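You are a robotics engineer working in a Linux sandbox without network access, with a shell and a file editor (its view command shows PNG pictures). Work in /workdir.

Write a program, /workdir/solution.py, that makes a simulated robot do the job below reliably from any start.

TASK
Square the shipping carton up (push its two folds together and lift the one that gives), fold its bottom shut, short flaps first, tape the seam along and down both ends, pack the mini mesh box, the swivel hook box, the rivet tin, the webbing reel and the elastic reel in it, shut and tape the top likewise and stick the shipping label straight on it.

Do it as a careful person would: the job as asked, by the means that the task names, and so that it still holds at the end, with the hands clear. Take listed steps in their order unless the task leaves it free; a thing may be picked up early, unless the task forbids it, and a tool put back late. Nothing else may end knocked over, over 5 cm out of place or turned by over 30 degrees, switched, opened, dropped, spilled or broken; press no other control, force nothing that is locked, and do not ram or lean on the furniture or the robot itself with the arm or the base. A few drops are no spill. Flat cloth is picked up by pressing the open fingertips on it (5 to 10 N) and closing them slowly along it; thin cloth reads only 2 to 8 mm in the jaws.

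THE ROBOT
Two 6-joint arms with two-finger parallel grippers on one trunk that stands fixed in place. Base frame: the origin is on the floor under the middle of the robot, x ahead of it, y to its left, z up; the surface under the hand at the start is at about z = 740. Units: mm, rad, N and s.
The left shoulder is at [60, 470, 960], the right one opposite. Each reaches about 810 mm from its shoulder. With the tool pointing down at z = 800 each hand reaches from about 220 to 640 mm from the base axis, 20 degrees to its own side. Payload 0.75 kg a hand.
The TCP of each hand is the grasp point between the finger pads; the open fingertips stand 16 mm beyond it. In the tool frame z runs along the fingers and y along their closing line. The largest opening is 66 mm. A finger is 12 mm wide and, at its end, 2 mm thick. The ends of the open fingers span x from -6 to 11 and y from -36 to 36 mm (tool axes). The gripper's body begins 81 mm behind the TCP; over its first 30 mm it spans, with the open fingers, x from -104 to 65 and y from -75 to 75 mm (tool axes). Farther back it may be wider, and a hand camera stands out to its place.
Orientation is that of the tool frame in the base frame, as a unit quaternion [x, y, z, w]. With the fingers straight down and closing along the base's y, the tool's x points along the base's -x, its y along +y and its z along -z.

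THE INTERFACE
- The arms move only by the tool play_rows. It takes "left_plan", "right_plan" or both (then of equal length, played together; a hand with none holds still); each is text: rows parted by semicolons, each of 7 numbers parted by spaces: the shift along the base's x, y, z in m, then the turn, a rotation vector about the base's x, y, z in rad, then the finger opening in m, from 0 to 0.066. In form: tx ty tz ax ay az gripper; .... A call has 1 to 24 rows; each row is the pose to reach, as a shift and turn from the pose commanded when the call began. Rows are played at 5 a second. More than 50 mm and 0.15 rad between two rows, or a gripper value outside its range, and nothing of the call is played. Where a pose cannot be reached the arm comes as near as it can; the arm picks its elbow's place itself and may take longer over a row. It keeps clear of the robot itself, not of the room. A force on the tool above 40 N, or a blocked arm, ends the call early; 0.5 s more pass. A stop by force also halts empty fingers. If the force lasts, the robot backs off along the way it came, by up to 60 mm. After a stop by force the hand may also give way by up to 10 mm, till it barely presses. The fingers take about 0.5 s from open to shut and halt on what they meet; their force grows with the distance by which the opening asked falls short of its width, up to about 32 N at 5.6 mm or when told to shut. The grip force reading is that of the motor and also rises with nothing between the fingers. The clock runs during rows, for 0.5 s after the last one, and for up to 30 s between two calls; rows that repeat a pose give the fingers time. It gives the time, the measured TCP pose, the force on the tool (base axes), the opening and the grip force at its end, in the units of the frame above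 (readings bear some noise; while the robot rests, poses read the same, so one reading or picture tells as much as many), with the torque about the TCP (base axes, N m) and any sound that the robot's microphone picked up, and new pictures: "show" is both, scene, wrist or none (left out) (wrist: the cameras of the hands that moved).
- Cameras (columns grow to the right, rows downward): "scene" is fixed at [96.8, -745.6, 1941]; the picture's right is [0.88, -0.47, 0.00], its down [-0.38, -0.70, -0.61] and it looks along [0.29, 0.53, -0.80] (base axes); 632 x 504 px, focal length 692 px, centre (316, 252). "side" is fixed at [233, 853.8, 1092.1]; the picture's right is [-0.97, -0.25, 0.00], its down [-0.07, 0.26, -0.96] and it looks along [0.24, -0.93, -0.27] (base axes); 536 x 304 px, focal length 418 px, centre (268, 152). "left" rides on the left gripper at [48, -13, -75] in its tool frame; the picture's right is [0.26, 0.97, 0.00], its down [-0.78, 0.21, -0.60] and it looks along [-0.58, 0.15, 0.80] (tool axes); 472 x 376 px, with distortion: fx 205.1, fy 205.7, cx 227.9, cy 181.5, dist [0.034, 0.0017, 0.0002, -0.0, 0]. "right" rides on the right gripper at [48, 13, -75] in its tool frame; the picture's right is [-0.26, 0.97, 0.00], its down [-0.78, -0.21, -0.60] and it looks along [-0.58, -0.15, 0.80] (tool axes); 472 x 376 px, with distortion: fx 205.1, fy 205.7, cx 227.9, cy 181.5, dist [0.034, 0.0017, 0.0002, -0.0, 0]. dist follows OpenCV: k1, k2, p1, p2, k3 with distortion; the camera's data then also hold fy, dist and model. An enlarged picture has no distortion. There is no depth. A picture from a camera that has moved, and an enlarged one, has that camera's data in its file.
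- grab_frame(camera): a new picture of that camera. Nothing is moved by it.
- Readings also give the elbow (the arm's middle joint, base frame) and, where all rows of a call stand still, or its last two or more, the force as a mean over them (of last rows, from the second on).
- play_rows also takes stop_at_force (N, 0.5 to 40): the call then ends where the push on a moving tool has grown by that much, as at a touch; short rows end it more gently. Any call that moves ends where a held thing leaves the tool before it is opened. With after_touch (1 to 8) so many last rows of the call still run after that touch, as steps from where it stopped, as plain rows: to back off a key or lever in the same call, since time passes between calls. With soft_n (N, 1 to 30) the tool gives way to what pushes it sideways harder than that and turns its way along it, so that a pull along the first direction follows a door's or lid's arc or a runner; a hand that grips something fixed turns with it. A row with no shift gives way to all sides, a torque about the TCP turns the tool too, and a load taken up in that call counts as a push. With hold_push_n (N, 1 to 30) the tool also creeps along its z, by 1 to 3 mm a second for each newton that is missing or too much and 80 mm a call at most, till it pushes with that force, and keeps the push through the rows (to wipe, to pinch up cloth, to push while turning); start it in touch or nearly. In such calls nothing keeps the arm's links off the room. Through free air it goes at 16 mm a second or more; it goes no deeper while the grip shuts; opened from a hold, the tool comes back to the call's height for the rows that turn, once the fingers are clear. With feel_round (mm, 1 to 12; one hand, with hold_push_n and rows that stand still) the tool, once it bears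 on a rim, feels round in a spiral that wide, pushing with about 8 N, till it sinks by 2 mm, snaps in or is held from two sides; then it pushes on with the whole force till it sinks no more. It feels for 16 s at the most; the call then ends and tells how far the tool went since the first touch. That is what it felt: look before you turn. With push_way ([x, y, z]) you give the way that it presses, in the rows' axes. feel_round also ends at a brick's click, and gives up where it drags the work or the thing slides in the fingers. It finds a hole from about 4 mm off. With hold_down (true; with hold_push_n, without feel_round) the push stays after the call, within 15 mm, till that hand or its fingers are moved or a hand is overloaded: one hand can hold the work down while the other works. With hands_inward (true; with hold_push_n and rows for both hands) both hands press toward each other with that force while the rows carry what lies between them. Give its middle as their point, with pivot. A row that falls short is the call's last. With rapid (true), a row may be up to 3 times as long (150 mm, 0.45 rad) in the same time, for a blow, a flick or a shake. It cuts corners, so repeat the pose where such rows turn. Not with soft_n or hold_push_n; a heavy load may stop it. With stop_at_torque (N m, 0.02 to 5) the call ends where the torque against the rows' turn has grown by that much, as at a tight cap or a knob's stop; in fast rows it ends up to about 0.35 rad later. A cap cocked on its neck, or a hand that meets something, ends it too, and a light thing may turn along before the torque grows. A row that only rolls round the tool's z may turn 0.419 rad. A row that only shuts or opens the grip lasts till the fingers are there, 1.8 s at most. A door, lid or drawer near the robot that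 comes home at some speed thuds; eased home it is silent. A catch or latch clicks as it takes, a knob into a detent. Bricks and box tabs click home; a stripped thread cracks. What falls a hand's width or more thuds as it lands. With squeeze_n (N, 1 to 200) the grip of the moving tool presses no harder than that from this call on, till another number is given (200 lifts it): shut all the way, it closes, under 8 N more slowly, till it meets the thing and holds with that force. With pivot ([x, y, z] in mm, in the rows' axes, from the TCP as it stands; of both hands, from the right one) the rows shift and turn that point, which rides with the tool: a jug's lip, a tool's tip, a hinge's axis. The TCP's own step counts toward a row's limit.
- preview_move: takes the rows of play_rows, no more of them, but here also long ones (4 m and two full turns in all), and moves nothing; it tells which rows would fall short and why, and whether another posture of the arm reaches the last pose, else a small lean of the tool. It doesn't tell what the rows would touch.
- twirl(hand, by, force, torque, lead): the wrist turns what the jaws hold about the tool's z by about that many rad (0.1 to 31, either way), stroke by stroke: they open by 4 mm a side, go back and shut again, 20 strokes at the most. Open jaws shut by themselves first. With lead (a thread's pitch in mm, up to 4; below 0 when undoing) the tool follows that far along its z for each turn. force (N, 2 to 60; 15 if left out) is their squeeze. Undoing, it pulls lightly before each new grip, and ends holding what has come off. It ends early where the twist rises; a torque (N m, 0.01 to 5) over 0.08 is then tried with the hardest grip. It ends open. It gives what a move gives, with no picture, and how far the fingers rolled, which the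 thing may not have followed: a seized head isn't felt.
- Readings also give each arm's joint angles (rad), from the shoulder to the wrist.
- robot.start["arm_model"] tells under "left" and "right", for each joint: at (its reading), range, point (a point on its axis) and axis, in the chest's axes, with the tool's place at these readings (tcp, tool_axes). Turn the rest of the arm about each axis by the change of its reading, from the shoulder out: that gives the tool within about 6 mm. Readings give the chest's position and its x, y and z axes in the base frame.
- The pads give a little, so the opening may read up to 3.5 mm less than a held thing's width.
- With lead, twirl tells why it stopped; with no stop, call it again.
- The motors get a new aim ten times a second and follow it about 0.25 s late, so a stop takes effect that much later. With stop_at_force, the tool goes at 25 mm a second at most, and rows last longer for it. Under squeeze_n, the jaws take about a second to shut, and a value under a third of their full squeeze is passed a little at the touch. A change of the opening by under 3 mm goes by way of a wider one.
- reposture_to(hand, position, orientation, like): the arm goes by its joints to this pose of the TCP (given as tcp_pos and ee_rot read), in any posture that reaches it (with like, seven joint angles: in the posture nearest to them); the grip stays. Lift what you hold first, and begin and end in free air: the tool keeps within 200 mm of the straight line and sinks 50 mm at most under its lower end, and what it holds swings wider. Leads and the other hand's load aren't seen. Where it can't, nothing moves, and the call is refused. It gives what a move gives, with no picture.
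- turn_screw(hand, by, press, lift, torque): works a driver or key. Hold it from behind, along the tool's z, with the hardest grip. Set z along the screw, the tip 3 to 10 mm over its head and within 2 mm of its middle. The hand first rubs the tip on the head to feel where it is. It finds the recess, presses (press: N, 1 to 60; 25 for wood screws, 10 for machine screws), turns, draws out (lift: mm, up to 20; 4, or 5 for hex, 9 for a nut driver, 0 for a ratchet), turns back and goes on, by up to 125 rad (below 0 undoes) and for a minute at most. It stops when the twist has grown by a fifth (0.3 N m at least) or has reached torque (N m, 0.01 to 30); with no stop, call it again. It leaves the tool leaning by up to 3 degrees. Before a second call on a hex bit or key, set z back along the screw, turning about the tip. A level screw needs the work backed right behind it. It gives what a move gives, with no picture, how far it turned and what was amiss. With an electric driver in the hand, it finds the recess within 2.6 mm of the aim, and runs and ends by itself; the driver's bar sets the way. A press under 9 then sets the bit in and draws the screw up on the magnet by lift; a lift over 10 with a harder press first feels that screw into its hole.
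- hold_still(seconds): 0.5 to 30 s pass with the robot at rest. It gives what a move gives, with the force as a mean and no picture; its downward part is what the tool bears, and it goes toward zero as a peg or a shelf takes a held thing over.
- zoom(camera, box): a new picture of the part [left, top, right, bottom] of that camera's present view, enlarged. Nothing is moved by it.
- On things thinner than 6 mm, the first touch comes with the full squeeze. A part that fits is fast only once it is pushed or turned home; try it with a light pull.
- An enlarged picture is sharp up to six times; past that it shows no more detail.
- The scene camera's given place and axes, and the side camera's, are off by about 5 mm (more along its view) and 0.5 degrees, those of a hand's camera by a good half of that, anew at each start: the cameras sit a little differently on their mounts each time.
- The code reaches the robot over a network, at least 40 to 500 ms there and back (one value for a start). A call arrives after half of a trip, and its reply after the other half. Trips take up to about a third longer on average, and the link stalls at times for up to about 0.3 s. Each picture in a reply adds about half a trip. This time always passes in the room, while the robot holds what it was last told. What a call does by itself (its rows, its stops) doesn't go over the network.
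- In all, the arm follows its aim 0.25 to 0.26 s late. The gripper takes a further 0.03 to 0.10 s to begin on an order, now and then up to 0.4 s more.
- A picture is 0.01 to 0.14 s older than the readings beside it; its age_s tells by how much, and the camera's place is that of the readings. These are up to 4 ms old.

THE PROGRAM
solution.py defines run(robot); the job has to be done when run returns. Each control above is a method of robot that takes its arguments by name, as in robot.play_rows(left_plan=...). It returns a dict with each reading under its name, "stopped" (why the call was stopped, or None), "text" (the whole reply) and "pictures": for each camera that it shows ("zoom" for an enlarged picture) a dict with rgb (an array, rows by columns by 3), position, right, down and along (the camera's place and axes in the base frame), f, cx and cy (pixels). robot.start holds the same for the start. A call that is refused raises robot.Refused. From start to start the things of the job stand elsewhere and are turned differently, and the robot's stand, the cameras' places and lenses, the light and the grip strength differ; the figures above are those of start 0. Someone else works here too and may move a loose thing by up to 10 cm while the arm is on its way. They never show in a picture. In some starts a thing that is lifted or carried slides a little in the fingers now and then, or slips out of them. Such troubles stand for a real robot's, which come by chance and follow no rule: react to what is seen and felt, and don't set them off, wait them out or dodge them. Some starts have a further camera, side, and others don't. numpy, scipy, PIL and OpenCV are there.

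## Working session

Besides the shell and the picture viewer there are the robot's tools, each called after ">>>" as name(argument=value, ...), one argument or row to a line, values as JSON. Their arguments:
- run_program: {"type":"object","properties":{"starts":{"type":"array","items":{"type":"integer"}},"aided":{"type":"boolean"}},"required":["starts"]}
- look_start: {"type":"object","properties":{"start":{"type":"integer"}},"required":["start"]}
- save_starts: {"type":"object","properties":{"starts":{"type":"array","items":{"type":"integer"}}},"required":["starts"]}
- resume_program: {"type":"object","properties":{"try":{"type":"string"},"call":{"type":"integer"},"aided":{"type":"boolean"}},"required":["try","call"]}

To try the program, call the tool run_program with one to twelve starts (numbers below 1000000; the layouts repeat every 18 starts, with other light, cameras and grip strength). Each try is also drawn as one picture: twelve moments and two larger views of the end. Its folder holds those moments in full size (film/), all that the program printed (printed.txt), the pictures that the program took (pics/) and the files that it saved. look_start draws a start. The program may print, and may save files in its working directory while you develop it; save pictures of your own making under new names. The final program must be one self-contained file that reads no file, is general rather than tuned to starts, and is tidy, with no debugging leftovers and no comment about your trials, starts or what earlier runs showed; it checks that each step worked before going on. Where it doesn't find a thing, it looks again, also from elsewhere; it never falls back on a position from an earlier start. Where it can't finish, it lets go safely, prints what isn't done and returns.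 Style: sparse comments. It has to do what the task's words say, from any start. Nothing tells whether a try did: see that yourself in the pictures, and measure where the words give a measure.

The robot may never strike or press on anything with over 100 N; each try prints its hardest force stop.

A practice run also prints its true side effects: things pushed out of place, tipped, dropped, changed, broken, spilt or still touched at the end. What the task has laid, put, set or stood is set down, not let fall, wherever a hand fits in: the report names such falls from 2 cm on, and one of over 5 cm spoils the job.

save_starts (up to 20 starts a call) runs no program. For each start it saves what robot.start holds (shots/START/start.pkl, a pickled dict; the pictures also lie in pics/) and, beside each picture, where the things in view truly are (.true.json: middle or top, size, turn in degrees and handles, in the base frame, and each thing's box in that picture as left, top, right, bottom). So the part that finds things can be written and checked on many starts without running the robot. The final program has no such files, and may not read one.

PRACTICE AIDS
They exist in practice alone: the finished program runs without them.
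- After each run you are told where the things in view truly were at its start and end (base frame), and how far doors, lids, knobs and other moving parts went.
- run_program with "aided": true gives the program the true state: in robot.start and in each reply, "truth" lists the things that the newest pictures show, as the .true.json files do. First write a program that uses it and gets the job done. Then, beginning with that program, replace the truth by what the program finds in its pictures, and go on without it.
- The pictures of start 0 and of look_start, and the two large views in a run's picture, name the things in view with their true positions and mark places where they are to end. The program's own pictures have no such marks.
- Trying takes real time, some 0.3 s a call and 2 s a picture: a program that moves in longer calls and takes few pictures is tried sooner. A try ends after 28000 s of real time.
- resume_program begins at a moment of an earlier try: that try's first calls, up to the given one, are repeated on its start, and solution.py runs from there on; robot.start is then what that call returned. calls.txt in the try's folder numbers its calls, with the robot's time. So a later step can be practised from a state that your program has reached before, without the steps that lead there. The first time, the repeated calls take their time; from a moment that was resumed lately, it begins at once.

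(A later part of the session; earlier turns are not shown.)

```bash
cd /workdir; cat src/f_carton.py
```

```text
# ---------------------------------------------------------------- the job

BOTTOM_UP, UPRIGHT = flat(362, -20, rad(-30), 924), flat(362, 0, rad(-33), 841)
# width, height, depth of the grip, tilt of the hand, and the place in the carton: along, across, floor
PACKING = {'swivel hook box': (48, 26, 18, 8, -26, -10, 748), 'rivet tin': (52, 24, 17, 8, 26, -10, 748),
           'mini mesh box': (52, 36, 22, 4, 0, 0, 744), 'webbing reel': (56, 30, 20, 8, 0, -31, 780),
           'elastic reel': (52, 42, 20, 0, 0, 31, 780)}
FLAPS = ('left', 'near', 'right', 'far')


def together(rows):
    """Turns a list of moves into one move along all of them."""
    return {key: [row[key] for row in rows] for key in rows[0]}


def corner(h, tilt, u, z):
    """The hand leaning outward, with the inner corner of its fingertips at u, z."""
    R = frame(lean(tilt, 90 - 90 * SIDE[h]), SIDE[h] * Y)
    return tips([u, 0, z] + 5 * R[:, 0], R)


def poke(K, h, x, z, y):
    """The shut hand at its short flap, x inward of the crease, leaning clear of the long flaps."""
    return K @ tips([-SIDE[h] * (122 - x), y, z], Rx(rad(20)) @ frame(lean(8, 90 - 90 * SIDE[h]), -X))


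def on_wall(h, M, gap, shear, tilt, azimuth, turn):
    """The hand on its long wall at M; the left one turns the carton about the right one's fingertips."""
    closing = np.cross(Y, lean(48, azimuth)) if h == 'left' else Rz(rad(azimuth)) @ Y
    R = Ry(-rad(turn) * (h == 'left')) @ frame(lean(tilt, azimuth), closing)
    return M @ touch(SIDE[h] * (Rz(-shear) @ Y * 87 + (2 + gap) * Y), SIDE[h] * Y, R[:, 2], R[:, 1])


def on_flap(K, h, angle, r, u, opening=0):
    """The hand outside its long flap, r from the crease; open fingers straddle the flap."""
    normal = Rx(SIDE[h] * rad(angle)) @ Y * SIDE[h]
    p = [u, SIDE[h] * (87 - r * np.sin(rad(angle))) - opening / 2, 4 + r * np.cos(rad(angle))] + 2 * normal
    return K @ (touch(p, normal, lean(33, 0), Y) if h == 'left' else touch(p, normal, lean(42, 127), X))


def beside(K, z):
    """The left hand on the far flap, out of the tape gun's lane."""
    return K @ touch([10, 58, z], Z, lean(38, -80), Rz(rad(-80)) @ Y)


def handle(angle, x=-194):
    """The hand on the gun's handle, leaning toward the roller."""
    return pose([x, 33.5, 2], frame(lean(angle, 0), -Y))


def grip_angle(H):
    return deg(np.arctan2(H[0, 2], -H[2, 2]))


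def slewed(G):
    """The gun's pose, and the same turned a little about its handle."""
    return [G @ HANDLE @ pose(R=Rz(rad(a))) @ inv(HANDLE) for a in (0, -3, 3, -6, 6, -9, 9)]


def tipped(G, pitch, roll, lift=0):
    """The gun that lay at G, tipped up over the end of its roller."""
    R = G[:3, :3] @ Ry(rad(pitch)) @ Rx(rad(roll))
    return pose(apply(G, -29 * Z) + Z * (12 * norm(R[:2, 2]) + lift) + 29 * R[:, 2], R)


def gun_at(K, u, z, slant):
    """The gun on the seam's lane with its roller at u, z."""
    return K @ pose([u, 0, z], Ry(np.pi / 2 - rad(slant)) @ Rx(np.pi / 2))


def airway(G, K, side):
    """The gun's way from its roller's end to the far end of the carton, turning one way round or the other."""
    end = gun_at(K, 230, BOTTOM_UP[2, 3] - K[2, 3], 10)
    way = [tipped(G, 52, 10 * side), tipped(G, 62, 30 * side, 5), shift(tipped(G, 68, 60 * side, 70), -50 * X)]
    if side < 0:
        way += [pose(blend(shift(way[2], [-40, 0, 40]), end, t)[:3, 3], Rz(turn) @ end[:3, :3]) for t, turn in ((.3, -1.8), (.7, -.9))]
    return way + [end]


def within_reach(p, azimuth, tilt):
    """The left hand over p, tilted toward its camera's azimuth, and rolled as far as the arm's reach needs."""
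    R = Rz(azimuth) @ frame(lean(tilt, 180), -Y)
    way = np.sign((shoulder('left') - p) @ R[:, 1])
    options = [tips(p, R @ Rx(way * rad(roll))) for roll in range(0, 40, 2)]
    return min(options, key=lambda T: max(stretch('left', T), 560))


def loose_item(name):
    return [30, 30, 1.5, 0, 0, 10 * ('box' in name)]


def pinch(skew):
    """The hand on the label, from the point that it pinches."""
    return tips([0, 0, 0], frame(lean(50, 0), -lean(140, 0)) @ Ry(rad(skew)))


class Job(Finder):
    def steps(self):
        return [('finding the things', self.survey), ('making room', self.make_room), ('squaring the carton', self.square),
                ('standing it on end', self.stand), ('folding the short bottom flaps', self.fold_short),
                ('folding the long bottom flaps', self.crack_long), ('taping the bottom', self.seal),
                ('turning the carton over', self.turn_over), ('spreading the long top flaps', self.spread_long),
                ('packing', self.pack), ('folding the short top flaps', self.fold_short),
                ('folding the long top flaps', self.gather_long), ('taping the top', self.seal),
                ('labelling', self.label), ('putting the tray back', self.return_tray)]

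    def survey(self):
        for h in SIDE:
            self.sight_fingers(h, self.robot.start['pictures'][h])
        self.obstacles['unseen'] = pose([500, 0, 0]), [400, 900, 835]
        self.swing('right', self.viewpoint('right', np.array([480, -350, 770]), 10, 70, 440))
        self.discover('kit', 'left', flat(530, 350, 0), 230, 180,
                      [('left', how) for how in ((-75, 50, 300, 40), (60, 50, 300, 0), (-10, 80, 280, -60))])
        self.discover('gun', 'right', flat(550, -420, 0, 769), 200, 60,
                      [('right', how) for how in ((75, 55, 300, -40), (-55, 55, 300, 0), (10, 85, 280, 60))])
        self.discover('label', 'right', flat(660, -370, 0, 815), 160, 60, [('right', (10, 50, 260, 0))])
        self.discover('flat carton', 'left', flat(410, 40, rad(-95)), 170, 40,
                      [('left', (-80, 55, 380, 0)), ('right', (80, 55, 380, 0)), ('right', (50, 65, 400, -50))])
        for camera in self.fixed:
            self.locate('flat carton', [self.view(camera)], 20, 3)
        del self.obstacles['unseen']
        self.home = dict(tray=self.place('kit'))

    def make_room(self):
        """Draws the tray within reach and out of the way, and the flat carton between the hands."""
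        fold = max(apply(self.place('gun'), [-107, 58, 0])[1] + 122, -215)
        corners, items = lattice([-110, -135, 0], [110, 135, 0], 300), np.array([[*p, 0] for p in KIT.values()])

        def fits(T, spare):
            return (apply(T, corners)[:, 1].min() > fold + 440 + spare
                    and norm((apply(T, items) - shoulder('left'))[:, :2], axis=1).max() < 570 - 2 * spare)

        for _ in range(4):
            if fits(self.place('kit'), 0):
                break
            goals = [shift(self.place('kit'), d) for d in sorted(lattice([-300, 0, 0], [0, 250, 0], 10), key=norm)]
            self.slide('kit', next(T for T in goals if fits(T, 20)))
        self.drag_carton(flat(385, fold + 290, -np.pi / 2))

    def rim_grip(self, T, goal):
        """The grip on the tray's rim from which it follows best."""
        way = unit(goal[:3, 3] - T[:3, 3]) @ T[:3, :3]
        grips = [(normal * reach + np.cross(Z, normal) * t, normal) for axis, reach, half in ((X, 108, 105), (Y, 133, 80))
                 for normal in (axis, -axis) for t in np.linspace(-half, half, 9)]
        others = [box for name, box in self.obstacles.items() if 'carton' in name]
        for p, normal in sorted(grips, key=lambda g: abs(np.cross(g[0], way)[2]) + 70 * (g[0] @ way < 0)):
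            if any(clearance(apply(M, [p + Z * 3]), box) < 18 for M in (T, goal) for box in others):
                continue
            options = [tips(p + Z * 3, frame(-Z - .36 * normal, s * normal)) for s in (1, -1)]
            G = max(options, key=lambda G: comfort('left', [up(T @ G, 70), T @ G, goal @ G]))
            path = [up(T @ G, 70), T @ G, goal @ G]
            if comfort('left', path) > .12 and max(stretch('left', M) for M in path) < 570 and all(
                    clearance(apply(M, PALM), box) > 10 for M in path for name, box in self.obstacles.items()):
                return G
        raise Failed('the tray cannot be gripped')

    def slide(self, name, goal):
        def paths(T):
            G = self.rim_grip(T, goal)
            return dict(left=[up(T @ G, 70), T @ G, goal @ G])

        above, start, end = self.approach(name, paths)['left']
        self.go('left', above, 18)
        z = self.feel(dict(left=start))['left'] + 2
        self.go('left', up(start, z), step=6, press=SIDE)
        self.go('left', grip=0, hold=5, squeeze_n=14, press=SIDE)
        self.go('left', up(end, z), step=10, turn=.03, press=SIDE)
        self.go('left', self.tcp('left'), press=SIDE)
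        self.go('left', grip=16, hold=2, squeeze_n=200, press=SIDE)
        self.go('left', back(self.tcp('left'), 70))
        self.expect(name, goal, LOOSE)
        self.seek(name, 'left', span=200, turn=45)

    def drag_carton(self, goal):
        def paths(C):
            stops = [up(C, 110)] + [blend(C, goal, t) for t in (0, .33, .67, 1)] + [up(goal, 110)]
            return {h: easiest(h, [[M @ touch([u, 0, 12], Z, lean(tilt, 90 - 60 * SIDE[h]), SIDE[h] * Y) for M in stops]
                                   for tilt in (10, 20, 0, 30)]) for h, u in (('left', -60), ('right', 230))}

        for _ in range(3):
            if close(self.place('flat carton'), goal, 12, .06):
                return
            ways, down = self.approach('flat carton', paths), dict(fl=-4 * Z, fr=-4 * Z, hold_push_n=4, push_way=[0, 0, -1])
            self.move(**{h: up(way[1], 5) for h, way in ways.items()}, gl=0, gr=0, step=25)
            self.move(hold=6, **down)
            self.move(**{h: [up(T, (self.tcp(h) - way[1])[2, 3]) for T in way[2:5]] for h, way in ways.items()}, step=10, **down)
            self.move(**{h: up(self.tcp(h), 110) for h in SIDE}, fl=0, fr=0)
            self.move(gl=66, gr=66, hold=1)
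            self.expect('flat carton', goal, LOOSE)
            if not self.find('flat carton', [self.view(h) for h in SIDE]):
                self.seek('flat carton', 'right')

    def square(self):
        for height in (6.3, 4.5, 8, 6.3, 3, 9.5):
            if self.open_up(height):
                break
        else:
            raise Failed('the carton does not open')
        self.seek('tube', 'right', [(20, 40, 400, 0), *LOOKS], span=50, turn=15)

    def open_up(self, height):
        """Pushes the folds together, the right fingertips this far off the table, and lifts the right fold over the left."""
        def resting(h, tilt, u, z=0):
            return corner(h, tilt, u, 10 * np.sin(rad(tilt)) + z)

        ways = self.approach('flat carton', lambda C: {h: [up(C @ resting(h, tilt, u), 90), C @ resting(h, tilt, u)]
                                                       for h, tilt, u in (('left', 20, -130), ('right', 18, 300))})
        C = self.place('flat carton')
        end, u = flat(380, -55, -np.pi / 2), C[:3, 0]
        self.move(**{h: up(way[1], 50) for h, way in ways.items()}, gl=0, gr=0)
        table = self.feel({h: way[1] for h, way in ways.items()})

        def stop(C, tilt, z=0):
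            return up(C @ resting('left', tilt, -130, z), table['left'])

        def pusher(u, z=0):
            return up(C @ resting('right', 18, u, height + z), table['right'])

        def ridge(C, angle, tilt):
            return up(C @ corner('right', tilt, 110 + 170 * np.cos(rad(angle)), 4 + 168 * np.sin(rad(angle))), table['right'])

        def pinched(C, angle, tilt, z=0):
            across = C[:3, :3] @ unit([240 + 170 * np.cos(rad(angle)), 0, 168 * np.sin(rad(angle))])
            return dict(left=stop(C, tilt, z), right=ridge(C, angle, 18 + .2 * angle),
                        fl=8.5 * across if z else 8.5 * C[:3, 0] - 4 * Z, fr=-8.5 * across)

        self.move(left=stop(C, 20), right=pusher(300), fl=-4 * Z, step=6)
        self.settle(right=pusher(300), tol=.8)
        self.move(right=pusher(274), step=6, press=SIDE)
        self.move(right=pusher(280), fl=16 * u - 6 * Z, fr=-16 * u)
        self.move(right=pusher(276, 35), fl=11 * u - 6 * Z, fr=-11 * u, step=6)
        self.move(**together([pinched(C, 30, 24), pinched(C, 45, 28)]), step=12)
        span = apply(self.tcp('right'), TIP) - apply(self.tcp('left'), TIP)
        if not 345 < norm(span) < 403:
            self.move(right=[pusher(285, 40), pusher(290)], fl=4 * u - 4 * Z, fr=-4 * u, step=12)
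            self.move(left=stop(C, 20, 3), right=pusher(305), fl=0, fr=0, step=10, press=SIDE)
            self.move(**{h: way[0] for h, way in ways.items()})
            return False
        self.move(**together([pinched(blend(C, end, t), 45, 28, 3) for t in (0, .33, .67, 1)] + [pinched(end, 45, 30)]), step=15)
        self.move(**together([pinched(end, 60, 38), pinched(end, 75, 45), pinched(end, 88, 48)]), step=12)

        def bearing(slant, force):
            return end[:3, :3] @ lean(slant, 180) * force

        self.move(left=stop(end, 48, 3), right=ridge(end, 92, 30), fl=0, fr=bearing(25, 13), press=SIDE)
        self.move(left=[shift(stop(end, 48, 20), 40 * Y), shift(stop(end, 20, 150), 170 * Y)])
        self.move(right=[ridge(end, angle, 20) for angle in (105, 125, 146)], fr=[bearing(20, 10), bearing(10, 7), bearing(0, 6)],
                  step=12)
        self.wait(10)
        self.move(right=[ridge(end, angle, 20) for angle in (130, 115, 100)] + [end @ corner('right', 20, 130, 210)],
                  fr=[bearing(10, 4), bearing(15, 3), bearing(15, 1), 0 * Z], step=15)
        self.move(right=end @ corner('right', 20, 190, 250))
        del self.obstacles['flat carton']
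        self.expect('tube', shift(end, 10 * Y), LOOSE + [8], [np.pi / 2])
        self.mind('tube')
        return True

    def wait(self, seconds):
        self.last = self.robot.hold_still(seconds=seconds)

    def stand(self):
        """Takes the carton by its end walls, turns its bottom up and sets it on the bench."""
        C, angle = self.place('tube'), self.belief['tube'][6]
        first = C @ pose([104 / np.tan(angle), 0, 108])
        upright, last = C @ pose([0, 21, 150]), BOTTOM_UP @ pose([0, 21, -46])

        def holding(M, turn, gap=0):
            out = (122 + min(gap, 16)) * X
            poses = dict(left=M @ pose(R=Rx(rad(90 - turn))) @ touch(-out, -X, lean(75 - turn / 6, 0), Y),
                         right=M @ touch(out, X, lean(60, 180 - 35 * (heading(M) - heading(C))), Y))
            return {h: back(T, max(gap - 16, 0)) for h, T in poses.items()}

        path = []
        for turn in range(0, 91, 15):
            M = blend(first, upright, turn / 90)
            M[2, 3] = TABLE + 136 * np.sin(rad(turn)) + 108 * np.cos(rad(turn)) + 15
            path.append(holding(M, turn))
        path += [holding(blend(upright, up(last, 12), t), 90) for t in (.25, .5, .75, 1)]
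        for h in SIDE:
            self.swing(h, holding(up(first, 90), 0, 45)[h], [holding(first, 0, 22)[h]] + [row[h] for row in path])
        self.move(**holding(first, 0, 22), gl=66, gr=0)
        self.settle(**holding(first, 0, 22))
        self.move(**holding(first, 0, 4), step=10)
        self.clasp([holding(first, 0)], hold=6)
        self.clasp(path, step=20)
        self.move(**holding(up(last, 2), 90, 16), fl=0, fr=0, step=5)
        self.move(**holding(up(last, 50), 90, 70))
        del self.obstacles['tube']
        self.bench = BOTTOM_UP
        self.expect('carton', self.bench, LOOSE + [8] * 6, np.zeros(6))
        self.mind('carton')
        self.see_carton()

    def clasp(self, rows, force=5, **options):
        """Moves both hands while they press toward each other."""
        inward = [force * unit(apply(row['right'], TIP) - apply(row['left'], TIP)) for row in rows]
        self.move(**together(rows), fl=inward, fr=[-f for f in inward], hold_push_n=force, hands_inward=True, **options)

    def see_carton(self, hands=SIDE, **flaps):
        """Finds the carton's pose and gives it with the flaps' angles (degrees); flaps: those that moved, and whereto."""
        sweeps = [(6, rad(np.arange(-30, 31, 2)))]
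        for flap, angle in flaps.items():
            self.belief.x[self.belief.at['carton'][7 + FLAPS.index(flap)]] = rad(angle)
            sweeps.append((7 + FLAPS.index(flap), rad(np.arange(-60, 98, 3))))
        self.mind('carton')
        views = [self.look(h, self.place('carton')[:3, 3], -60 * SIDE[h], 55, 340, 0) for h in hands]
        if not self.find('carton', views, 40, 12, sweeps=sweeps):
            self.seek('carton', 'right', span=110, turn=30, sweeps=sweeps)
        return self.place('carton'), dict(zip(FLAPS, deg(self.belief['carton'][7:])))

    def fold_short(self):
        """Bends both short flaps far in, so that they stay level when let go."""
        flaps = self.centre_carton()[1]
        for _ in range(4):
            for h in ('right', 'left'):
                if flaps[h] < 15:
                    self.crack_short(self.place('carton'), h)
            K = self.place('carton')
            ways = {h: [poke(K, h, *p) for p in ((-20, 70, 8), (25, 62, 10), (46, 30, 22), (42, 0, 32), (31, -49, 32))] for h in SIDE}
            for h, way in ways.items():
                self.swing(h, way[0], way[1:], 0)
            self.settle(**{h: way[0] for h, way in ways.items()})
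            self.move(**ways, step=10, press=SIDE)
            self.wait(10)
            self.move(**{h: [poke(K, h, 42, z, 32) for z in (0, 30)] for h in SIDE}, step=6)
            self.move(**{h: [poke(K, h, 30, 55, 24), poke(K, h, -35, 65, 8)] for h in SIDE}, step=30)
            self.see_carton(left=84, right=84)
            flaps = self.centre_carton()[1]
            if min(flaps['left'], flaps['right']) > 79:
                return
        raise Failed('the short flaps do not stay down')

    def crack_short(self, K, h):
        """Breaks a short flap's crease while the other hand backs the opposite wall."""
        other, u = OTHER[h], SIDE[h] * K[:3, 0]

        def backing(gap, z=-16):
            return poke(K, other, -10 - gap, z, 10) if h == 'left' else K @ touch([-124 - gap, 0, z], -X, lean(33, 0), Y)

        fold = [poke(K, h, x, z, 8) for x, z in ((-40, 65), (-25, 60), (-6, 60), (20, 55), (44, 42), (56, 16))]
        self.swing(other, backing(30, 50), [backing(0)], 60 * (h == 'right'))
        self.swing(h, fold[0], fold[1:], 0)
        self.move(**{h: fold[1], other: backing(20)})
        self.settle(**{h: fold[1], other: backing(20)})
        self.move(**{h: fold[2], other: backing(0)}, step=10, press=SIDE)
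        self.move(**{h: fold[3:5], 'f' + h[0]: [5 * u, 6 * u], 'f' + other[0]: -4 * u}, step=8, press=SIDE)
        self.move(**{h: fold[5]}, fl=0, fr=0, step=10, press=SIDE)
        self.move(**{h: fold[4::-2], other: [backing(20), backing(30, 50)]}, step=20)

    def crack_long(self):
        """Breaks the creases of the long flaps in turn, each against the other hand."""
        K = self.place('carton')
        v = K[:3, 1]

        def near(*angles, r=70):
            return [on_flap(K, 'right', angle, r, -20) for angle in angles]

        def far(*angles, r=64):
            return [on_flap(K, 'left', angle, r, -20, 54) for angle in angles]

        def off(poses, gap):
            return shift(poses[0], gap * v)

        self.swing('right', off(near(0, r=110), -18), near(0, 55), 0)
        self.swing('left', off(far(0, r=126), 14), far(0, r=36) + far(50), 54)
        self.move(left=off(far(0, r=36), 14), right=off(near(0), -18))
        self.settle(left=off(far(0, r=36), 14), right=off(near(0), -18))
        self.move(left=far(0, r=36), right=near(0), step=8, press=SIDE)
        self.move(right=near(20), fl=-8 * v, step=8, press=SIDE)
        self.move(right=near(40, 55), fl=-3 * v, step=8, press=SIDE)
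        self.move(right=near(40, 15) + [off(near(0, r=60), -15), off(near(0, r=-12), -15)] + near(0, r=-12), fl=0, step=15,
                  press=SIDE)
        self.move(left=[off(far(0, r=36), 8), off(far(0), 8)] + far(0), step=12, press=SIDE)
        self.move(left=far(20), fl=-7 * v, step=8, press=SIDE)
        self.move(left=far(40, 50), fl=-4 * v, step=8, press=SIDE)
        self.move(left=far(40, 10), fl=0, step=15, press=SIDE)
        self.move(left=far(10, r=125), right=[off(near(0, r=-12), -15), off(near(0, r=70), -30)])
        self.check_long(20)

    def gather_long(self):
        """Pushes both spread flaps in at once, so that the carton stays in its place."""
        K, flaps = self.place('carton'), deg(self.belief['carton'][[8, 10]])
        arcs = {h: [on_flap(K, h, a, 64, 30) for a in np.linspace(angle, 65, 6)] for h, angle in zip(('right', 'left'), flaps)}
        aside = {h: shift(arc[0], 28 * SIDE[h] * K[:3, 1]) for h, arc in arcs.items()}
        for h in SIDE:
            self.swing(h, up(aside[h], 90), [aside[h]] + arcs[h], 0)
        self.move(**aside)
        self.settle(**aside)
        self.move(**arcs, step=10, press=SIDE)
        self.wait(3)
        self.move(**{h: arc[4:1:-1] + [up(arc[2], 60)] for h, arc in arcs.items()}, step=15)
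        self.check_long(15)

    def check_long(self, expected):
        if min(self.see_carton(near=expected, far=expected)[1][flap] for flap in ('near', 'far')) < 3:
            raise Failed('a long flap has not folded')

    def shut_long(self):
        """Folds the long flaps down and leaves the left hand on both."""
        K, flaps = self.centre_carton()
        near, far = min(flaps['near'], 70), min(flaps['far'], 70)
        right = [on_flap(K, 'right', a, 62, 30) for a in np.linspace(near - 15, 90, 6)]
        left = [on_flap(K, 'left', a, 63, -20, 54) for a in np.linspace(far - 12, 90, 6)]
        backing = [on_flap(K, 'left', 0, r, -20, 66) for r in (115, 14)] if far < 40 else [up(left[0], 60)] * 2
        ready = dict(left=shift(backing[1], 7 * K[:3, 1]), right=right[0])
        self.swing('left', backing[0], backing + left + [beside(K, 35), beside(K, 5)], 66)
        self.swing('right', back(right[0], 60), right, 0)
        self.move(left=shift(backing[0], 7 * K[:3, 1]))
        self.move(**ready, step=25)
        self.settle(**ready)
        self.move(left=backing[1], press=SIDE)
        self.move(right=right[1:], step=10, press=SIDE)
        self.move(fr=-5 * Z)
        self.move(left=[ready['left'], shift(left[0], 5 * K[:3, 1])], gl=54, step=15)
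        self.move(left=left[1:], step=10, press=SIDE)
        self.move(fl=-7 * Z)
        self.move(right=back(right[-1], 100), fr=0)
        K, flaps = self.see_carton(['right'], near=90, far=90)
        if min(flaps['near'], flaps['far']) < 78:
            raise Failed('the long flaps do not shut')
        return K

    def carry_carton(self, stops, attitudes):
        """Pinches the long walls and takes the carton to the bench through these stops (turn, height)."""
        K, shear, last = self.place('carton'), self.belief['carton'][6], len(stops) - 1
        plan = [(0, 50, 40), (0, 0, 20), (0, 0, 3), *((i, 0, 0) for i in range(last + 1)), (last, 0, 25), (last, 100, 45)]

        def holding(h, azimuth, tilts, i, z, gap):
            (turn, height), t = stops[i], np.clip((i - 1) / (last - 2), 0, 1)
            M = blend(K, self.bench, t)
            tilt = np.interp(turn, np.linspace(0, 180, len(tilts)), tilts)
            return on_wall(h, up(M, height + z - M[2, 3]), gap, shear * (1 - t), tilt, azimuth, turn)

        ways = {h: easiest(h, [[holding(h, a, tilts, *p) for p in plan] for a, *tilts in attitudes[h]]) for h in SIDE}
        rows = [dict(zip(ways, poses)) for poses in zip(*ways.values())]
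        for h, way in ways.items():
            self.swing(h, way[0], way[1:], 66 * (h == 'left'))
        self.move(**rows[1])
        self.settle(**rows[1])
        self.move(**rows[2], step=10)
        self.clasp(rows[3:4], hold=6)
        self.clasp(rows[4:-3], step=25, turn=.14)
        self.clasp(rows[-3:-2], step=5)
        self.move(**rows[-2], fl=0, fr=0, step=8)
        self.move(**rows[-1])

    def centre_carton(self):
        """Puts the carton back on the bench where it has strayed; gives what see_carton gives."""
        for slack in (1, 1.3, 1.3):
            K, (shear, *flaps) = self.place('carton'), self.belief['carton'][6:]
            if max(np.divide([*apart(K, self.bench), abs(shear)], [26, .14, .14])) < slack or min(flaps) < -.25:
                break
            self.carry_carton([(0, K[2, 3] - 55 + lift) for lift in (0, 10, 10, 10, 10, 7)],
                              dict(left=[(-60, 48), (-90, 48), (-115, 48)], right=[(112, 38), (125, 55), (100, 45), (110, 60)]))
            self.expect('carton', self.bench, LOOSE + [8] * 6, [0, *self.belief['carton'][7:]])
            self.see_carton()
        return self.place('carton'), dict(zip(FLAPS, deg(self.belief['carton'][7:])))

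    def turn_over(self):
        self.centre_carton()
        self.bench = UPRIGHT
        self.carry_carton([(0, 854), (0, 875), (15, 890), *((turn, 925) for turn in range(30, 151, 15)), (165, 875), (180, 850),
                           (180, 822), (180, 813)], dict(left=[(-90, 60, 70, 125)], right=[(125, 55), (110, 60), (112, 38)]))
        self.expect('carton', self.bench, LOOSE + [8] * 6, [0, 0, 0, 0, 0, np.pi / 2])
        self.see_carton()

    def spread_long(self):
        """Bends the long flaps outward to let the hand in."""
        K = self.centre_carton()[0]
        v = K[:3, 1]

        def inside(h, angle, r=70, gap=0):
            normal = Rx(-SIDE[h] * rad(angle)) @ Y * -SIDE[h]
            p = [0, SIDE[h] * (87 + r * np.sin(rad(angle))), 4 + r * np.cos(rad(angle))] + (2 + gap) * normal
            return K @ touch(p, normal, lean(20 * (h == 'left'), 0), SIDE[h] * Y)

        def bend(h):
            out, own, other = SIDE[h] * v, 'f' + h[0], 'f' + OTHER[h][0]
            self.go(h, inside(h, 0, 70, 14), step=15)
            self.move(**{h: inside(h, 0), other: -3 * Z}, step=6, press=SIDE)
            self.move(**{h: [inside(h, 10), inside(h, 20)], own: 6 * out, other: -5 * out - 4 * Z}, step=6, press=SIDE)
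            self.move(**{h: [inside(h, a) for a in (40, 60, 80)], own: [f * out - 2 * Z for f in (2, 1, 0)],
                         other: -2 * out - 4 * Z}, step=8, press=SIDE)
            self.wait(5)
            self.move(**{h: [inside(h, 60), inside(h, 45)]}, fl=0, fr=0, step=10, press=SIDE)

        self.swing('right', inside('right', 0, 120, -4), [inside('right', 0), inside('right', 80)])
        self.move(right=inside('right', 0, 100, -4), gr=60)
        self.settle(right=inside('right', 0, 100, -4))
        self.move(right=inside('right', 0, 15, -4), step=15)
        self.move(gr=0, hold=4, press=SIDE)
        self.swing('left', inside('left', 0, 110), [inside('left', 0), inside('left', 80)])
        self.move(left=inside('left', 0, 100, 14), gl=0)
        self.settle(left=inside('left', 0, 100, 14))
        bend('left')
        self.move(gr=60, hold=3)
        self.move(right=inside('right', 0, 105, -4))
        self.move(left=[inside('left', *p) for p in ((45, 70, 12), (0, 10, 12), (0, -12, 12), (0, -12, 2))], step=12, press=SIDE)
        self.move(right=inside('right', 0, 105, 14), gr=0, hold=2)
        bend('right')
        self.move(left=[inside('left', 0, 0, 8), inside('left', 0, 120, -20)], right=up(self.goal['right'], 70))
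        flaps = self.see_carton(near=-40, far=-40)[1]
        if max(flaps['near'], flaps['far']) > -25:
            raise Failed('a long flap stays in the way')
```

```bash
cd /workdir; cat src/d_sight.py src/e_find.py
```

```text
# ---------------------------------------------------------------- sight

def sample(image, uv):
    points = uv.reshape(-1, 2).astype(np.float32)
    padded = np.pad(points, ((0, 512 - len(points) % 512), (0, 0))).reshape(-1, 512, 2)
    return cv2.remap(image, padded, None, cv2.INTER_LINEAR).reshape(-1, *image.shape[2:])[:len(points)].reshape(
        *uv.shape[:-1], *image.shape[2:])


def blur(image, sigma):
    return cv2.GaussianBlur(image, (0, 0), sigma)


def nudge(v):
    return pose(v[:3], rot(v[3:6]))


class View:
    """A picture with its edges and colours, and the part of it that the arms leave free."""

    def __init__(self, camera, picture, q=None):
        self.camera, self.q, self.pose, self.rgb = camera, q, camera_pose(picture), picture['rgb']
        self.f = np.array([picture['f'], picture.get('fy', picture['f'])])
        self.centre = np.array([picture['cx'], picture['cy']]) - .5
        self.bend = picture.get('dist', [0, 0])[:2]
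        self.free = np.ones(self.rgb.shape[:2], np.uint8)
        mixed = blur(self.rgb.astype(np.float32), .7) @ np.float32([[.3, 1, 0], [.5, -1, 1], [.2, 0, -1]])
        light = np.percentile(mixed[..., 0], 75)
        self.tones = np.dstack([np.log((mixed[..., 0] + 4) / light), mixed[..., 1:] / (mixed[..., :1] + 10)])
        scale = np.float32([1, 2, 2]) / (blur(mixed[..., 0], 12)[..., None] + .5 * light)
        self.gx, self.gy = [cv2.Sobel(mixed, -1, *d, scale=1 / 8) * scale for d in ((1, 0), (0, 1))]
        self.maps = {}

    def project(self, C, P):
        d = (P - C[:3, 3]) @ C[:3, :3]
        x = d[..., :2] / np.maximum(d[..., 2:], 1)
        r = np.minimum((x * x).sum(-1, keepdims=True), 4)
        return np.clip(x * (1 + r * (self.bend[0] + r * self.bend[1])) * self.f + self.centre, -5e3, 5e3)

    def cover(self, C, P, pad):
        P = P[(P - C[:3, 3]) @ C[:3, 2] > 5]
        if len(P):
            hull = cv2.convexHull(self.project(C, P).astype(np.int32))
            width = 2 * pad * self.f[0] / max(np.median((P - C[:3, 3]) @ C[:3, 2]), 30)
            cv2.fillConvexPoly(self.free, hull, 0)
            cv2.polylines(self.free, [hull], True, 0, int(min(width, 200)) + 3)

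    def look_up(self, maps, uv, layer=0):
        high = np.array(self.free.shape[::-1]) - 1
        u, v = np.moveaxis(np.clip(uv + .5, 0, high).astype(np.int32), -1, 0)
        return maps[layer, v, u]

    def masked(self, image):
        return np.pad((image * self.free)[1:-1, 1:-1], 1)

    def edge_maps(self, reach):
        """For eight directions, how much each pixel speaks for an edge within this many pixels."""
        if not self.maps.get(0):
            across = [norm(self.gx * np.float32(np.cos(a)) + self.gy * np.float32(np.sin(a)), axis=2)
                      for a in np.arange(8) * np.pi / 8]
            pure = [np.maximum(across[i] - .8 * across[i - 4], 0) for i in range(8)]
            self.maps[0] = [s * s / (s * s + .03 ** 2) * self.free for s in pure]
        if reach not in self.maps:
            disc = cv2.getStructuringElement(cv2.MORPH_ELLIPSE, (2 * reach - 1,) * 2)
            near = [blur(cv2.dilate(s, disc), .4 + .4 * reach) for s in self.maps[0]]
            self.maps[reach] = np.array([self.masked(s - .2 - .5 * blur(s, 12)) for s in near])
        return self.maps[reach]

    def colour_map(self, colour):
        if colour not in self.maps:
            low, high = np.float32(COLOURS[colour]).T
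            miss = np.maximum(np.maximum(low - self.tones, self.tones - high), 0) / np.float32([.15, .05, .05])
            self.maps[colour] = self.masked(blur(np.exp(-.5 * (miss * miss).sum(2)), 1) - .5)[None]
        return self.maps[colour]

    def visible(self, C, shape):
        """Which of the shape's edges none of its own panels hides."""
        rays = shape.edges.mean(1) - C[:3, 3]
        clear = (rays @ C[:3, 2] > 30) & (shape.slack < FAINT)
        for corner, a, b in shape.panels:
            u, v, w = (rays @ inv(np.array([a, b, np.cross(a, b)]))).T
            u0, v0, w0 = (C[:3, 3] - corner) @ inv(np.array([a, b, np.cross(a, b)]))
            t = -w0 / np.where(w == 0, 1e-12, w)
            inside = np.maximum(np.abs(u0 + t * u - .5), np.abs(v0 + t * v - .5)) < .5
            clear &= ~(inside & (t > 0) & ((1 - t) * norm(rays, axis=1) > 8))
        return clear

    def measure(self, C, edges, reach):
        """For each edge, the nearest line in the picture within reach (pixels): its normal, a point and its strength."""
        ends = self.project(C, edges)
        along = ends[:, 1] - ends[:, 0]
        length = norm(along, axis=1) + 1e-6
        normal = along[:, ::-1] * [-1, 1] / length[:, None]
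        offsets = np.arange(-reach - 2, reach + 2.01, .5)
        uv = (ends[:, 0, None, None] + np.linspace(.1, .9, 7)[:, None, None] * along[:, None, None]
              + offsets[:, None] * normal[:, None, None])
        n = normal[:, None, None, None].astype(np.float32)
        profile = norm((sample(self.gx, uv) * n[..., 0] + sample(self.gy, uv) * n[..., 1]).mean(1), axis=2)
        peak = np.pad((profile[:, 1:-1] >= profile[:, 2:]) & (profile[:, 1:-1] >= profile[:, :-2]), ((0, 0), (1, 1)))
        worth = peak * profile / (profile + .08) * np.exp(-.5 * (offsets / reach) ** 2)
        best = worth.argmax(1)
        strength = (profile * peak)[np.arange(len(best)), best]
        mass = np.maximum(profile - .65 * strength[:, None], 0) * (np.abs(offsets - offsets[best, None]) < 1.6) + 1e-9
        points = ends.mean(1) + (mass @ offsets / mass.sum(1))[:, None] * normal
        free = self.look_up(self.masked(1)[None], ends).all(1) & (length > 1.5)
        return normal, points, strength, free


class Belief:
    """A Gaussian over named blocks of numbers."""

    def __init__(self):
        self.x, self.P, self.at = np.zeros(0), np.zeros((0, 0)), {}

    def __getitem__(self, name):
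        return self.x[self.at[name]]

    def put(self, name, mean, spread):
        if name not in self.at:
            self.at[name] = len(self.x) + np.arange(len(spread))
            self.x, self.P = np.pad(self.x, (0, len(spread))), np.pad(self.P, (0, len(spread)))
        i = self.at[name]
        self.x[i], self.P[i], self.P[:, i] = mean, 0, 0
        self.P[i, i] = np.square(spread) + 1e-8


class Eyes(Arms):
    """Finds things by their edges, and with them the errors of the joints' readings and of the cameras' mounts."""

    def __init__(self, robot):
        self.belief, self.base = Belief(), {}
        self.fixed = [c for c in ('scene', 'side') if c in robot.start['pictures']]
        for h in SIDE:
            self.belief.put(h + ' joints', 0, rad([.7, .7, .8, 1.8, 1.8, 1.8, 0, .12, .15, .5, .5, 0]))
            self.belief.put(h, 0, [2, 2, 3.5, *rad([.2] * 3)])
        for camera in self.fixed:
            self.belief.put(camera, 0, [4, 4, 7, *rad([.4] * 3)])
        super().__init__(robot)

    def error(self, h, q):
        offset, softness = self.belief[h + ' joints'].reshape(2, 6)
        return offset + softness * gravity(h, q)

    def expect(self, name, T, spread, extra=()):
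        """Begins a thing anew, about this pose; spread: its shifts, its turns and its further numbers."""
        self.base[name] = T
        self.belief.put(name, np.r_[np.zeros(6), extra], np.r_[spread[:3], rad(spread[3:])])

    def place(self, name, v=None):
        return self.base[name] @ nudge(self.belief[name] if v is None else v)

    def shape(self, name, v=None):
        v = self.belief[name] if v is None else v
        return SHAPES[name](*v[6:]).moved(self.place(name, v))

    def eye(self, view, jitter=np.zeros(6)):
        C = view.pose @ nudge(self.belief[view.camera] + jitter)
        if view.q is None:
            return C
        return fk(view.camera, view.q + self.error(view.camera, view.q)) @ inv(fk(view.camera, view.q)) @ C

    def view(self, camera, picture=None):
        if picture is None:
            picture = self.robot.grab_frame(camera=camera)['pictures'][camera]
        view = View(camera, picture, self.reading(camera) if camera in SIDE else None)
        C = self.eye(view)
        for h in SIDE:
            elbow, wrist, T = links(h, self.q(h))
            for s in (1, -1):
                view.cover(C, apply(T, (FINGER + Y * self.width(h) / 2) * [1, s, 1]), 3 if h == camera else 8)
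            if h != camera:
                for part in PALM_PARTS:
                    view.cover(C, apply(T, part), 10)
                for a, b in itertools.pairwise([shoulder(h) - 100 * Z, shoulder(h), elbow, wrist]):
                    view.cover(C, np.linspace(a, b, 9), 50)
        return view

    def rate(self, name, views, v, moves, step):
        """How well the thing fits the views after each of these moves on the table (x, y, turn)."""
        shape, middle = self.shape(name, v), self.place(name, v)[:3, 3]
        turns = Rotation.from_rotvec(moves[:, 2:] * Z).as_matrix().astype(np.float32)
        total = np.zeros(len(moves))
        for view in views:
            C = self.eye(view)
            edges, count = shape.edges[view.visible(C, shape)][::1 + (step > 8)], len(shape.edges) / (1 + (step > 8))
            reach = int(np.clip(.6 * step * view.f[0] / norm(middle - C[:3, 3]) + .5, 1, 8))
            for i in np.array_split(np.arange(len(moves)), len(moves) // 4000 + 1):
                def seen(P):
                    return view.project(C, (P - middle) @ turns[i].transpose(0, 2, 1) + middle + moves[i, None] * [1, 1, 0])
                a, b = seen(edges[:, 0]), seen(edges[:, 1])
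                layer = np.round(np.arctan2(b[..., 0] - a[..., 0], a[..., 1] - b[..., 1]) * 8 / np.pi).astype(int) % 8
                total[i] += view.look_up(view.edge_maps(reach), (a + b) / 2, layer).sum(1) / count
                for colour, P in shape.spots.items():
                    total[i] += view.look_up(view.colour_map(colour), seen(P)).mean(1) / len(shape.spots)
        return total

    def search(self, name, views, span, turn, bias=lambda places: 0):
        """The thing's numbers where it fits best, within span (mm) and turn (degrees) of where it is expected."""
        v, place = self.belief[name], self.place(name)
        radius = norm(self.shape(name).edges[..., :2] - place[:2, 3], axis=2).mean()
        step = np.clip((span * span * max(rad(turn) * radius, 20)) ** (1 / 3) / 14, 3, 14)
        ranges = np.array([span, span, rad(turn)])
        cell = np.array([1, 1, 1 / radius]) * (ranges > 0)
        moves = np.array(list(itertools.product(*[np.linspace(-r, r, 1 + 2 * int(r / (step * c + 1e-9) + .7))
                                                  for r, c in zip(ranges, cell)])))
        while True:
            worth = self.rate(name, views, v, moves, step) + bias(place[:2, 3] + moves[:, :2])
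            moves = moves[np.argsort(-worth)[:int(12 * step)]]
            if step < 2.5:
                break
            step /= 2
            moves = np.unique((moves[:, None] + lattice([-1] * 3, [1] * 3, 2) * cell * step).reshape(-1, 3).round(4), axis=0)
        T = inv(self.base[name]) @ pose(place[:3, 3] + moves[0] * [1, 1, 0], Rz(moves[0, 2]) @ place[:3, :3])
        return np.r_[T[:3, 3], rotvec(T), v[6:]]

    def scan(self, name, views, v, index, values):
        """The thing's numbers with the value for one of them that fits best."""
        trials = [np.where(np.arange(len(v)) == index, value, v) for value in values]
        return max(trials, key=lambda w: self.rate(name, views, w, np.zeros((1, 3)), 4)[0]
                   - .02 * len(views) * min(abs(w - v)[index], .6) * (index > 6))

    def slopes(self, blocks, function):
        """The indices of these blocks' numbers and the function's slope along each."""
        index, x, now = np.concatenate([self.belief.at[b] for b in blocks]), self.belief.x, function()
        index, slopes = index[self.belief.P[index, index] > 2e-8], []
        for i in index:
            x[i] += 1e-5
            slopes.append((function() - now) / 1e-5)
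            x[i] -= 1e-5
        return index, np.array(slopes).reshape(-1, *now.shape)

    def fit(self, names, views, starts={}, reaches=(5, 3.5, 2.5, 1.5, 1.5)):
        """Corrects the belief by the things' edges; gives for each thing the share of them that was found."""
        belief = self.belief
        prior, firm = belief.x.copy(), inv(belief.P)
        for reach in reaches:
            shapes = {name: self.shape(name) for name in names}
            bends = {name: self.slopes([name], lambda: self.shape(name).edges.mean(1)) for name in names}
            rows = []
            for k, view in enumerate(views):
                C = self.eye(view, belief[k])
                index, sways = self.slopes([k, view.camera] + [view.camera + ' joints'] * (view.q is not None),
                                           lambda: self.eye(view, belief[k]) @ inv(C))
                for name, shape in shapes.items():
                    guess = self.shape(name, starts[view, name]) if (view, name) in starts else shape
                    normal, points, strength, use = view.measure(C, guess.edges, reach)
                    use &= view.visible(C, guess)
                    P = shape.edges.mean(1)
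                    at = view.project(C, P)
                    slope = np.stack([((view.project(C, P + e) - at) * normal).sum(1) for e in np.eye(3)], 1)
                    J = np.zeros((len(P), len(prior)))
                    J[:, index] = -np.einsum('kij,nj,ni->nk', sways[:, :3], np.c_[P, np.ones(len(P))], slope)
                    J[:, bends[name][0]] = np.einsum('kni,ni->nk', bends[name][1], slope)
                    noise = np.hypot(.5, shape.slack * norm(slope, axis=1))
                    table = np.c_[((points - at) * normal).sum(1), noise, strength, np.full(len(P), names.index(name)), J]
                    rows.append(table[use])
            rows, starts = np.vstack(rows), {}
            (miss, noise, strength, owner), J = rows[:, :4].T, rows[:, 4:]
            trust = weight = strength ** 2 / (strength ** 2 + .025 ** 2) / (2 * noise) ** 2
            for _ in range(5):
                H = firm + J.T @ (J * weight[:, None])
                change = np.linalg.solve(H, J.T @ (weight * miss) + firm @ (prior - belief.x))
                left = np.abs(miss - J @ change)
                weight = trust / (1 + (left / np.maximum(noise, reach / 3)) ** 2)
            belief.x += change
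        belief.P = inv(H)
        good = (left < 1.5 * noise) & (strength > .015)
        return {name: good[owner == i].sum() / ((owner == i).sum() + 2) for i, name in enumerate(names)}

    def attempt(self, names, views, least=.5, **options):
        """A fit that counts only where enough of the edges were found."""
        self.loosen(views)
        before = self.belief.x.copy(), self.belief.P.copy()
        shares = self.fit(names, views, **options)
        change = self.belief.x - before[0]
        if np.median(list(shares.values())) >= least and change @ np.linalg.solve(before[1], change) < 70:
            return shares
        self.belief.x, self.belief.P = before

    def loosen(self, views):
        for k, view in enumerate(views):
            self.belief.put(k, 0, np.array([.7, .7, .7, *rad([.15] * 3)]) * (view.q is not None))

    def sight_fingers(self, h, picture):
        """Takes the camera's seat on the hand from where the open fingers show."""
        view = View(h, picture)
        view.pose = self.mount[h]
        self.expect('fingers', np.eye(4), [0] * 6)
        return self.attempt(['fingers'], [view], .78, starts={(view, 'fingers'): self.search('fingers', [view], 9, 0)},
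                            reaches=(8, 6, 4, 3, 2, 1.5, 1.5))

    def locate(self, name, views, span, turn, least=.5):
        """Searches the thing in each view by itself and fits it."""
        return self.attempt([name], views, least, starts={(v, name): self.search(name, [v], span, turn) for v in views})


# ---------------------------------------------------------------- finding things

LOOSE = [30, 30, 0, 0, 0, 10]
LOOKS = [(0, 70, 400, 0), (-55, 55, 350, 30), (55, 55, 350, -30), (0, 50, 450, 0)]


class Finder(Eyes):
    """Chooses where to look from, and keeps the things found as obstacles."""

    def look(self, h, target, *how):
        T = self.viewpoint(h, target, *how)
        self.swing(h, T)
        self.go(h, T, 66, hold=1)
        return self.view(h)

    def park(self, h):
        self.swing(h, pose([350, 340 * SIDE[h], 1010], frame(-Z, Y)))

    def middle(self, name):
        return self.shape(name).edges.mean((0, 1))

    def mind(self, name):
        T = self.place(name)
        P = apply(inv(T), self.shape(name).edges.reshape(-1, 3))
        low, high = np.r_[P.min(0)[:2], TABLE - T[2, 3]], P.max(0)
        self.obstacles[name] = T @ pose((low + high) / 2), (high - low) / 2 + (23 if name == 'label' else 3)

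    def find(self, name, views, span=130, turn=45, spread=LOOSE, least=.5, bias=lambda places: 0, sweeps=()):
        """Takes the thing's place anew from these views, within span (mm) and turn (degrees) of the last."""
        T, extra = self.place(name), self.belief[name][6:]
        spread = [*spread, *[8] * len(extra)]
        self.expect(name, T, spread, extra)
        v = self.search(name, views, span, turn, bias) if span else self.belief[name]
        for index, values in SWEEPS.get(name, sweeps):
            v = self.scan(name, views, v, index, values)
        self.expect(name, self.place(name, v), spread, v[6:])
        if self.attempt([name], views, least):
            if span:
                self.mind(name)
            return True
        self.expect(name, T, spread, extra)
        return False

    def seek(self, name, h, looks=LOOKS, **options):
        """Finds the thing, looking from one place after another."""
        for how in looks:
            if self.find(name, [self.look(h, self.middle(name), *how)], **options):
                return
        raise Failed('the %s is not to be seen' % name)

    def discover(self, name, h, guess, span, turn, closeups):
        """Finds a thing for the first time, and trusts it once other views agree."""
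        for how in [(-10 * SIDE[h], 70, 440, 0), *LOOKS[1:]]:
            self.expect(name, guess, LOOSE)
            if self.find(name, [self.look(h, guess[:3, 3], *how)], span, turn):
                agreed = [self.locate(name, [self.look(hand, self.middle(name), *near)], 40, 8) for hand, near in closeups]
                if 2 * sum(map(bool, agreed)) >= len(agreed):
                    return self.mind(name)
        raise Failed('the %s is not to be seen' % name)

    def approach(self, name, paths, **options):
        """Brings the open hands to the first poses of paths(the thing's pose), and makes sure that it is still there."""
        for _ in range(4):
            before, ways = self.place(name), paths(self.place(name))
            for h, way in ways.items():
                self.swing(h, way[0], way[1:])
            self.move(**{h: way[0] for h, way in ways.items()}, **{'g' + h[0]: 66 for h in ways}, hold=1)
            if not self.find(name, [self.view(h) for h in ways], **options):
                self.seek(name, next(iter(ways)), **options)
            elif close(before, self.place(name), 15, .15):
                return paths(self.place(name))
        raise Failed('the %s does not stay in its place' % name)

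    def feel(self, poses, depth=6):
        """Lowers the hands onto what lies at these poses; gives how much higher it is."""
        self.move(**{h: up(T, 12) for h, T in poses.items()}, step=15)
        self.settle(**{h: up(T, 12) for h, T in poses.items()})
        self.move(**{h: up(T, -depth) for h, T in poses.items()}, step=6, press=poses)
        return {h: (self.tcp(h) - T)[2, 3] for h, T in poses.items()}
```

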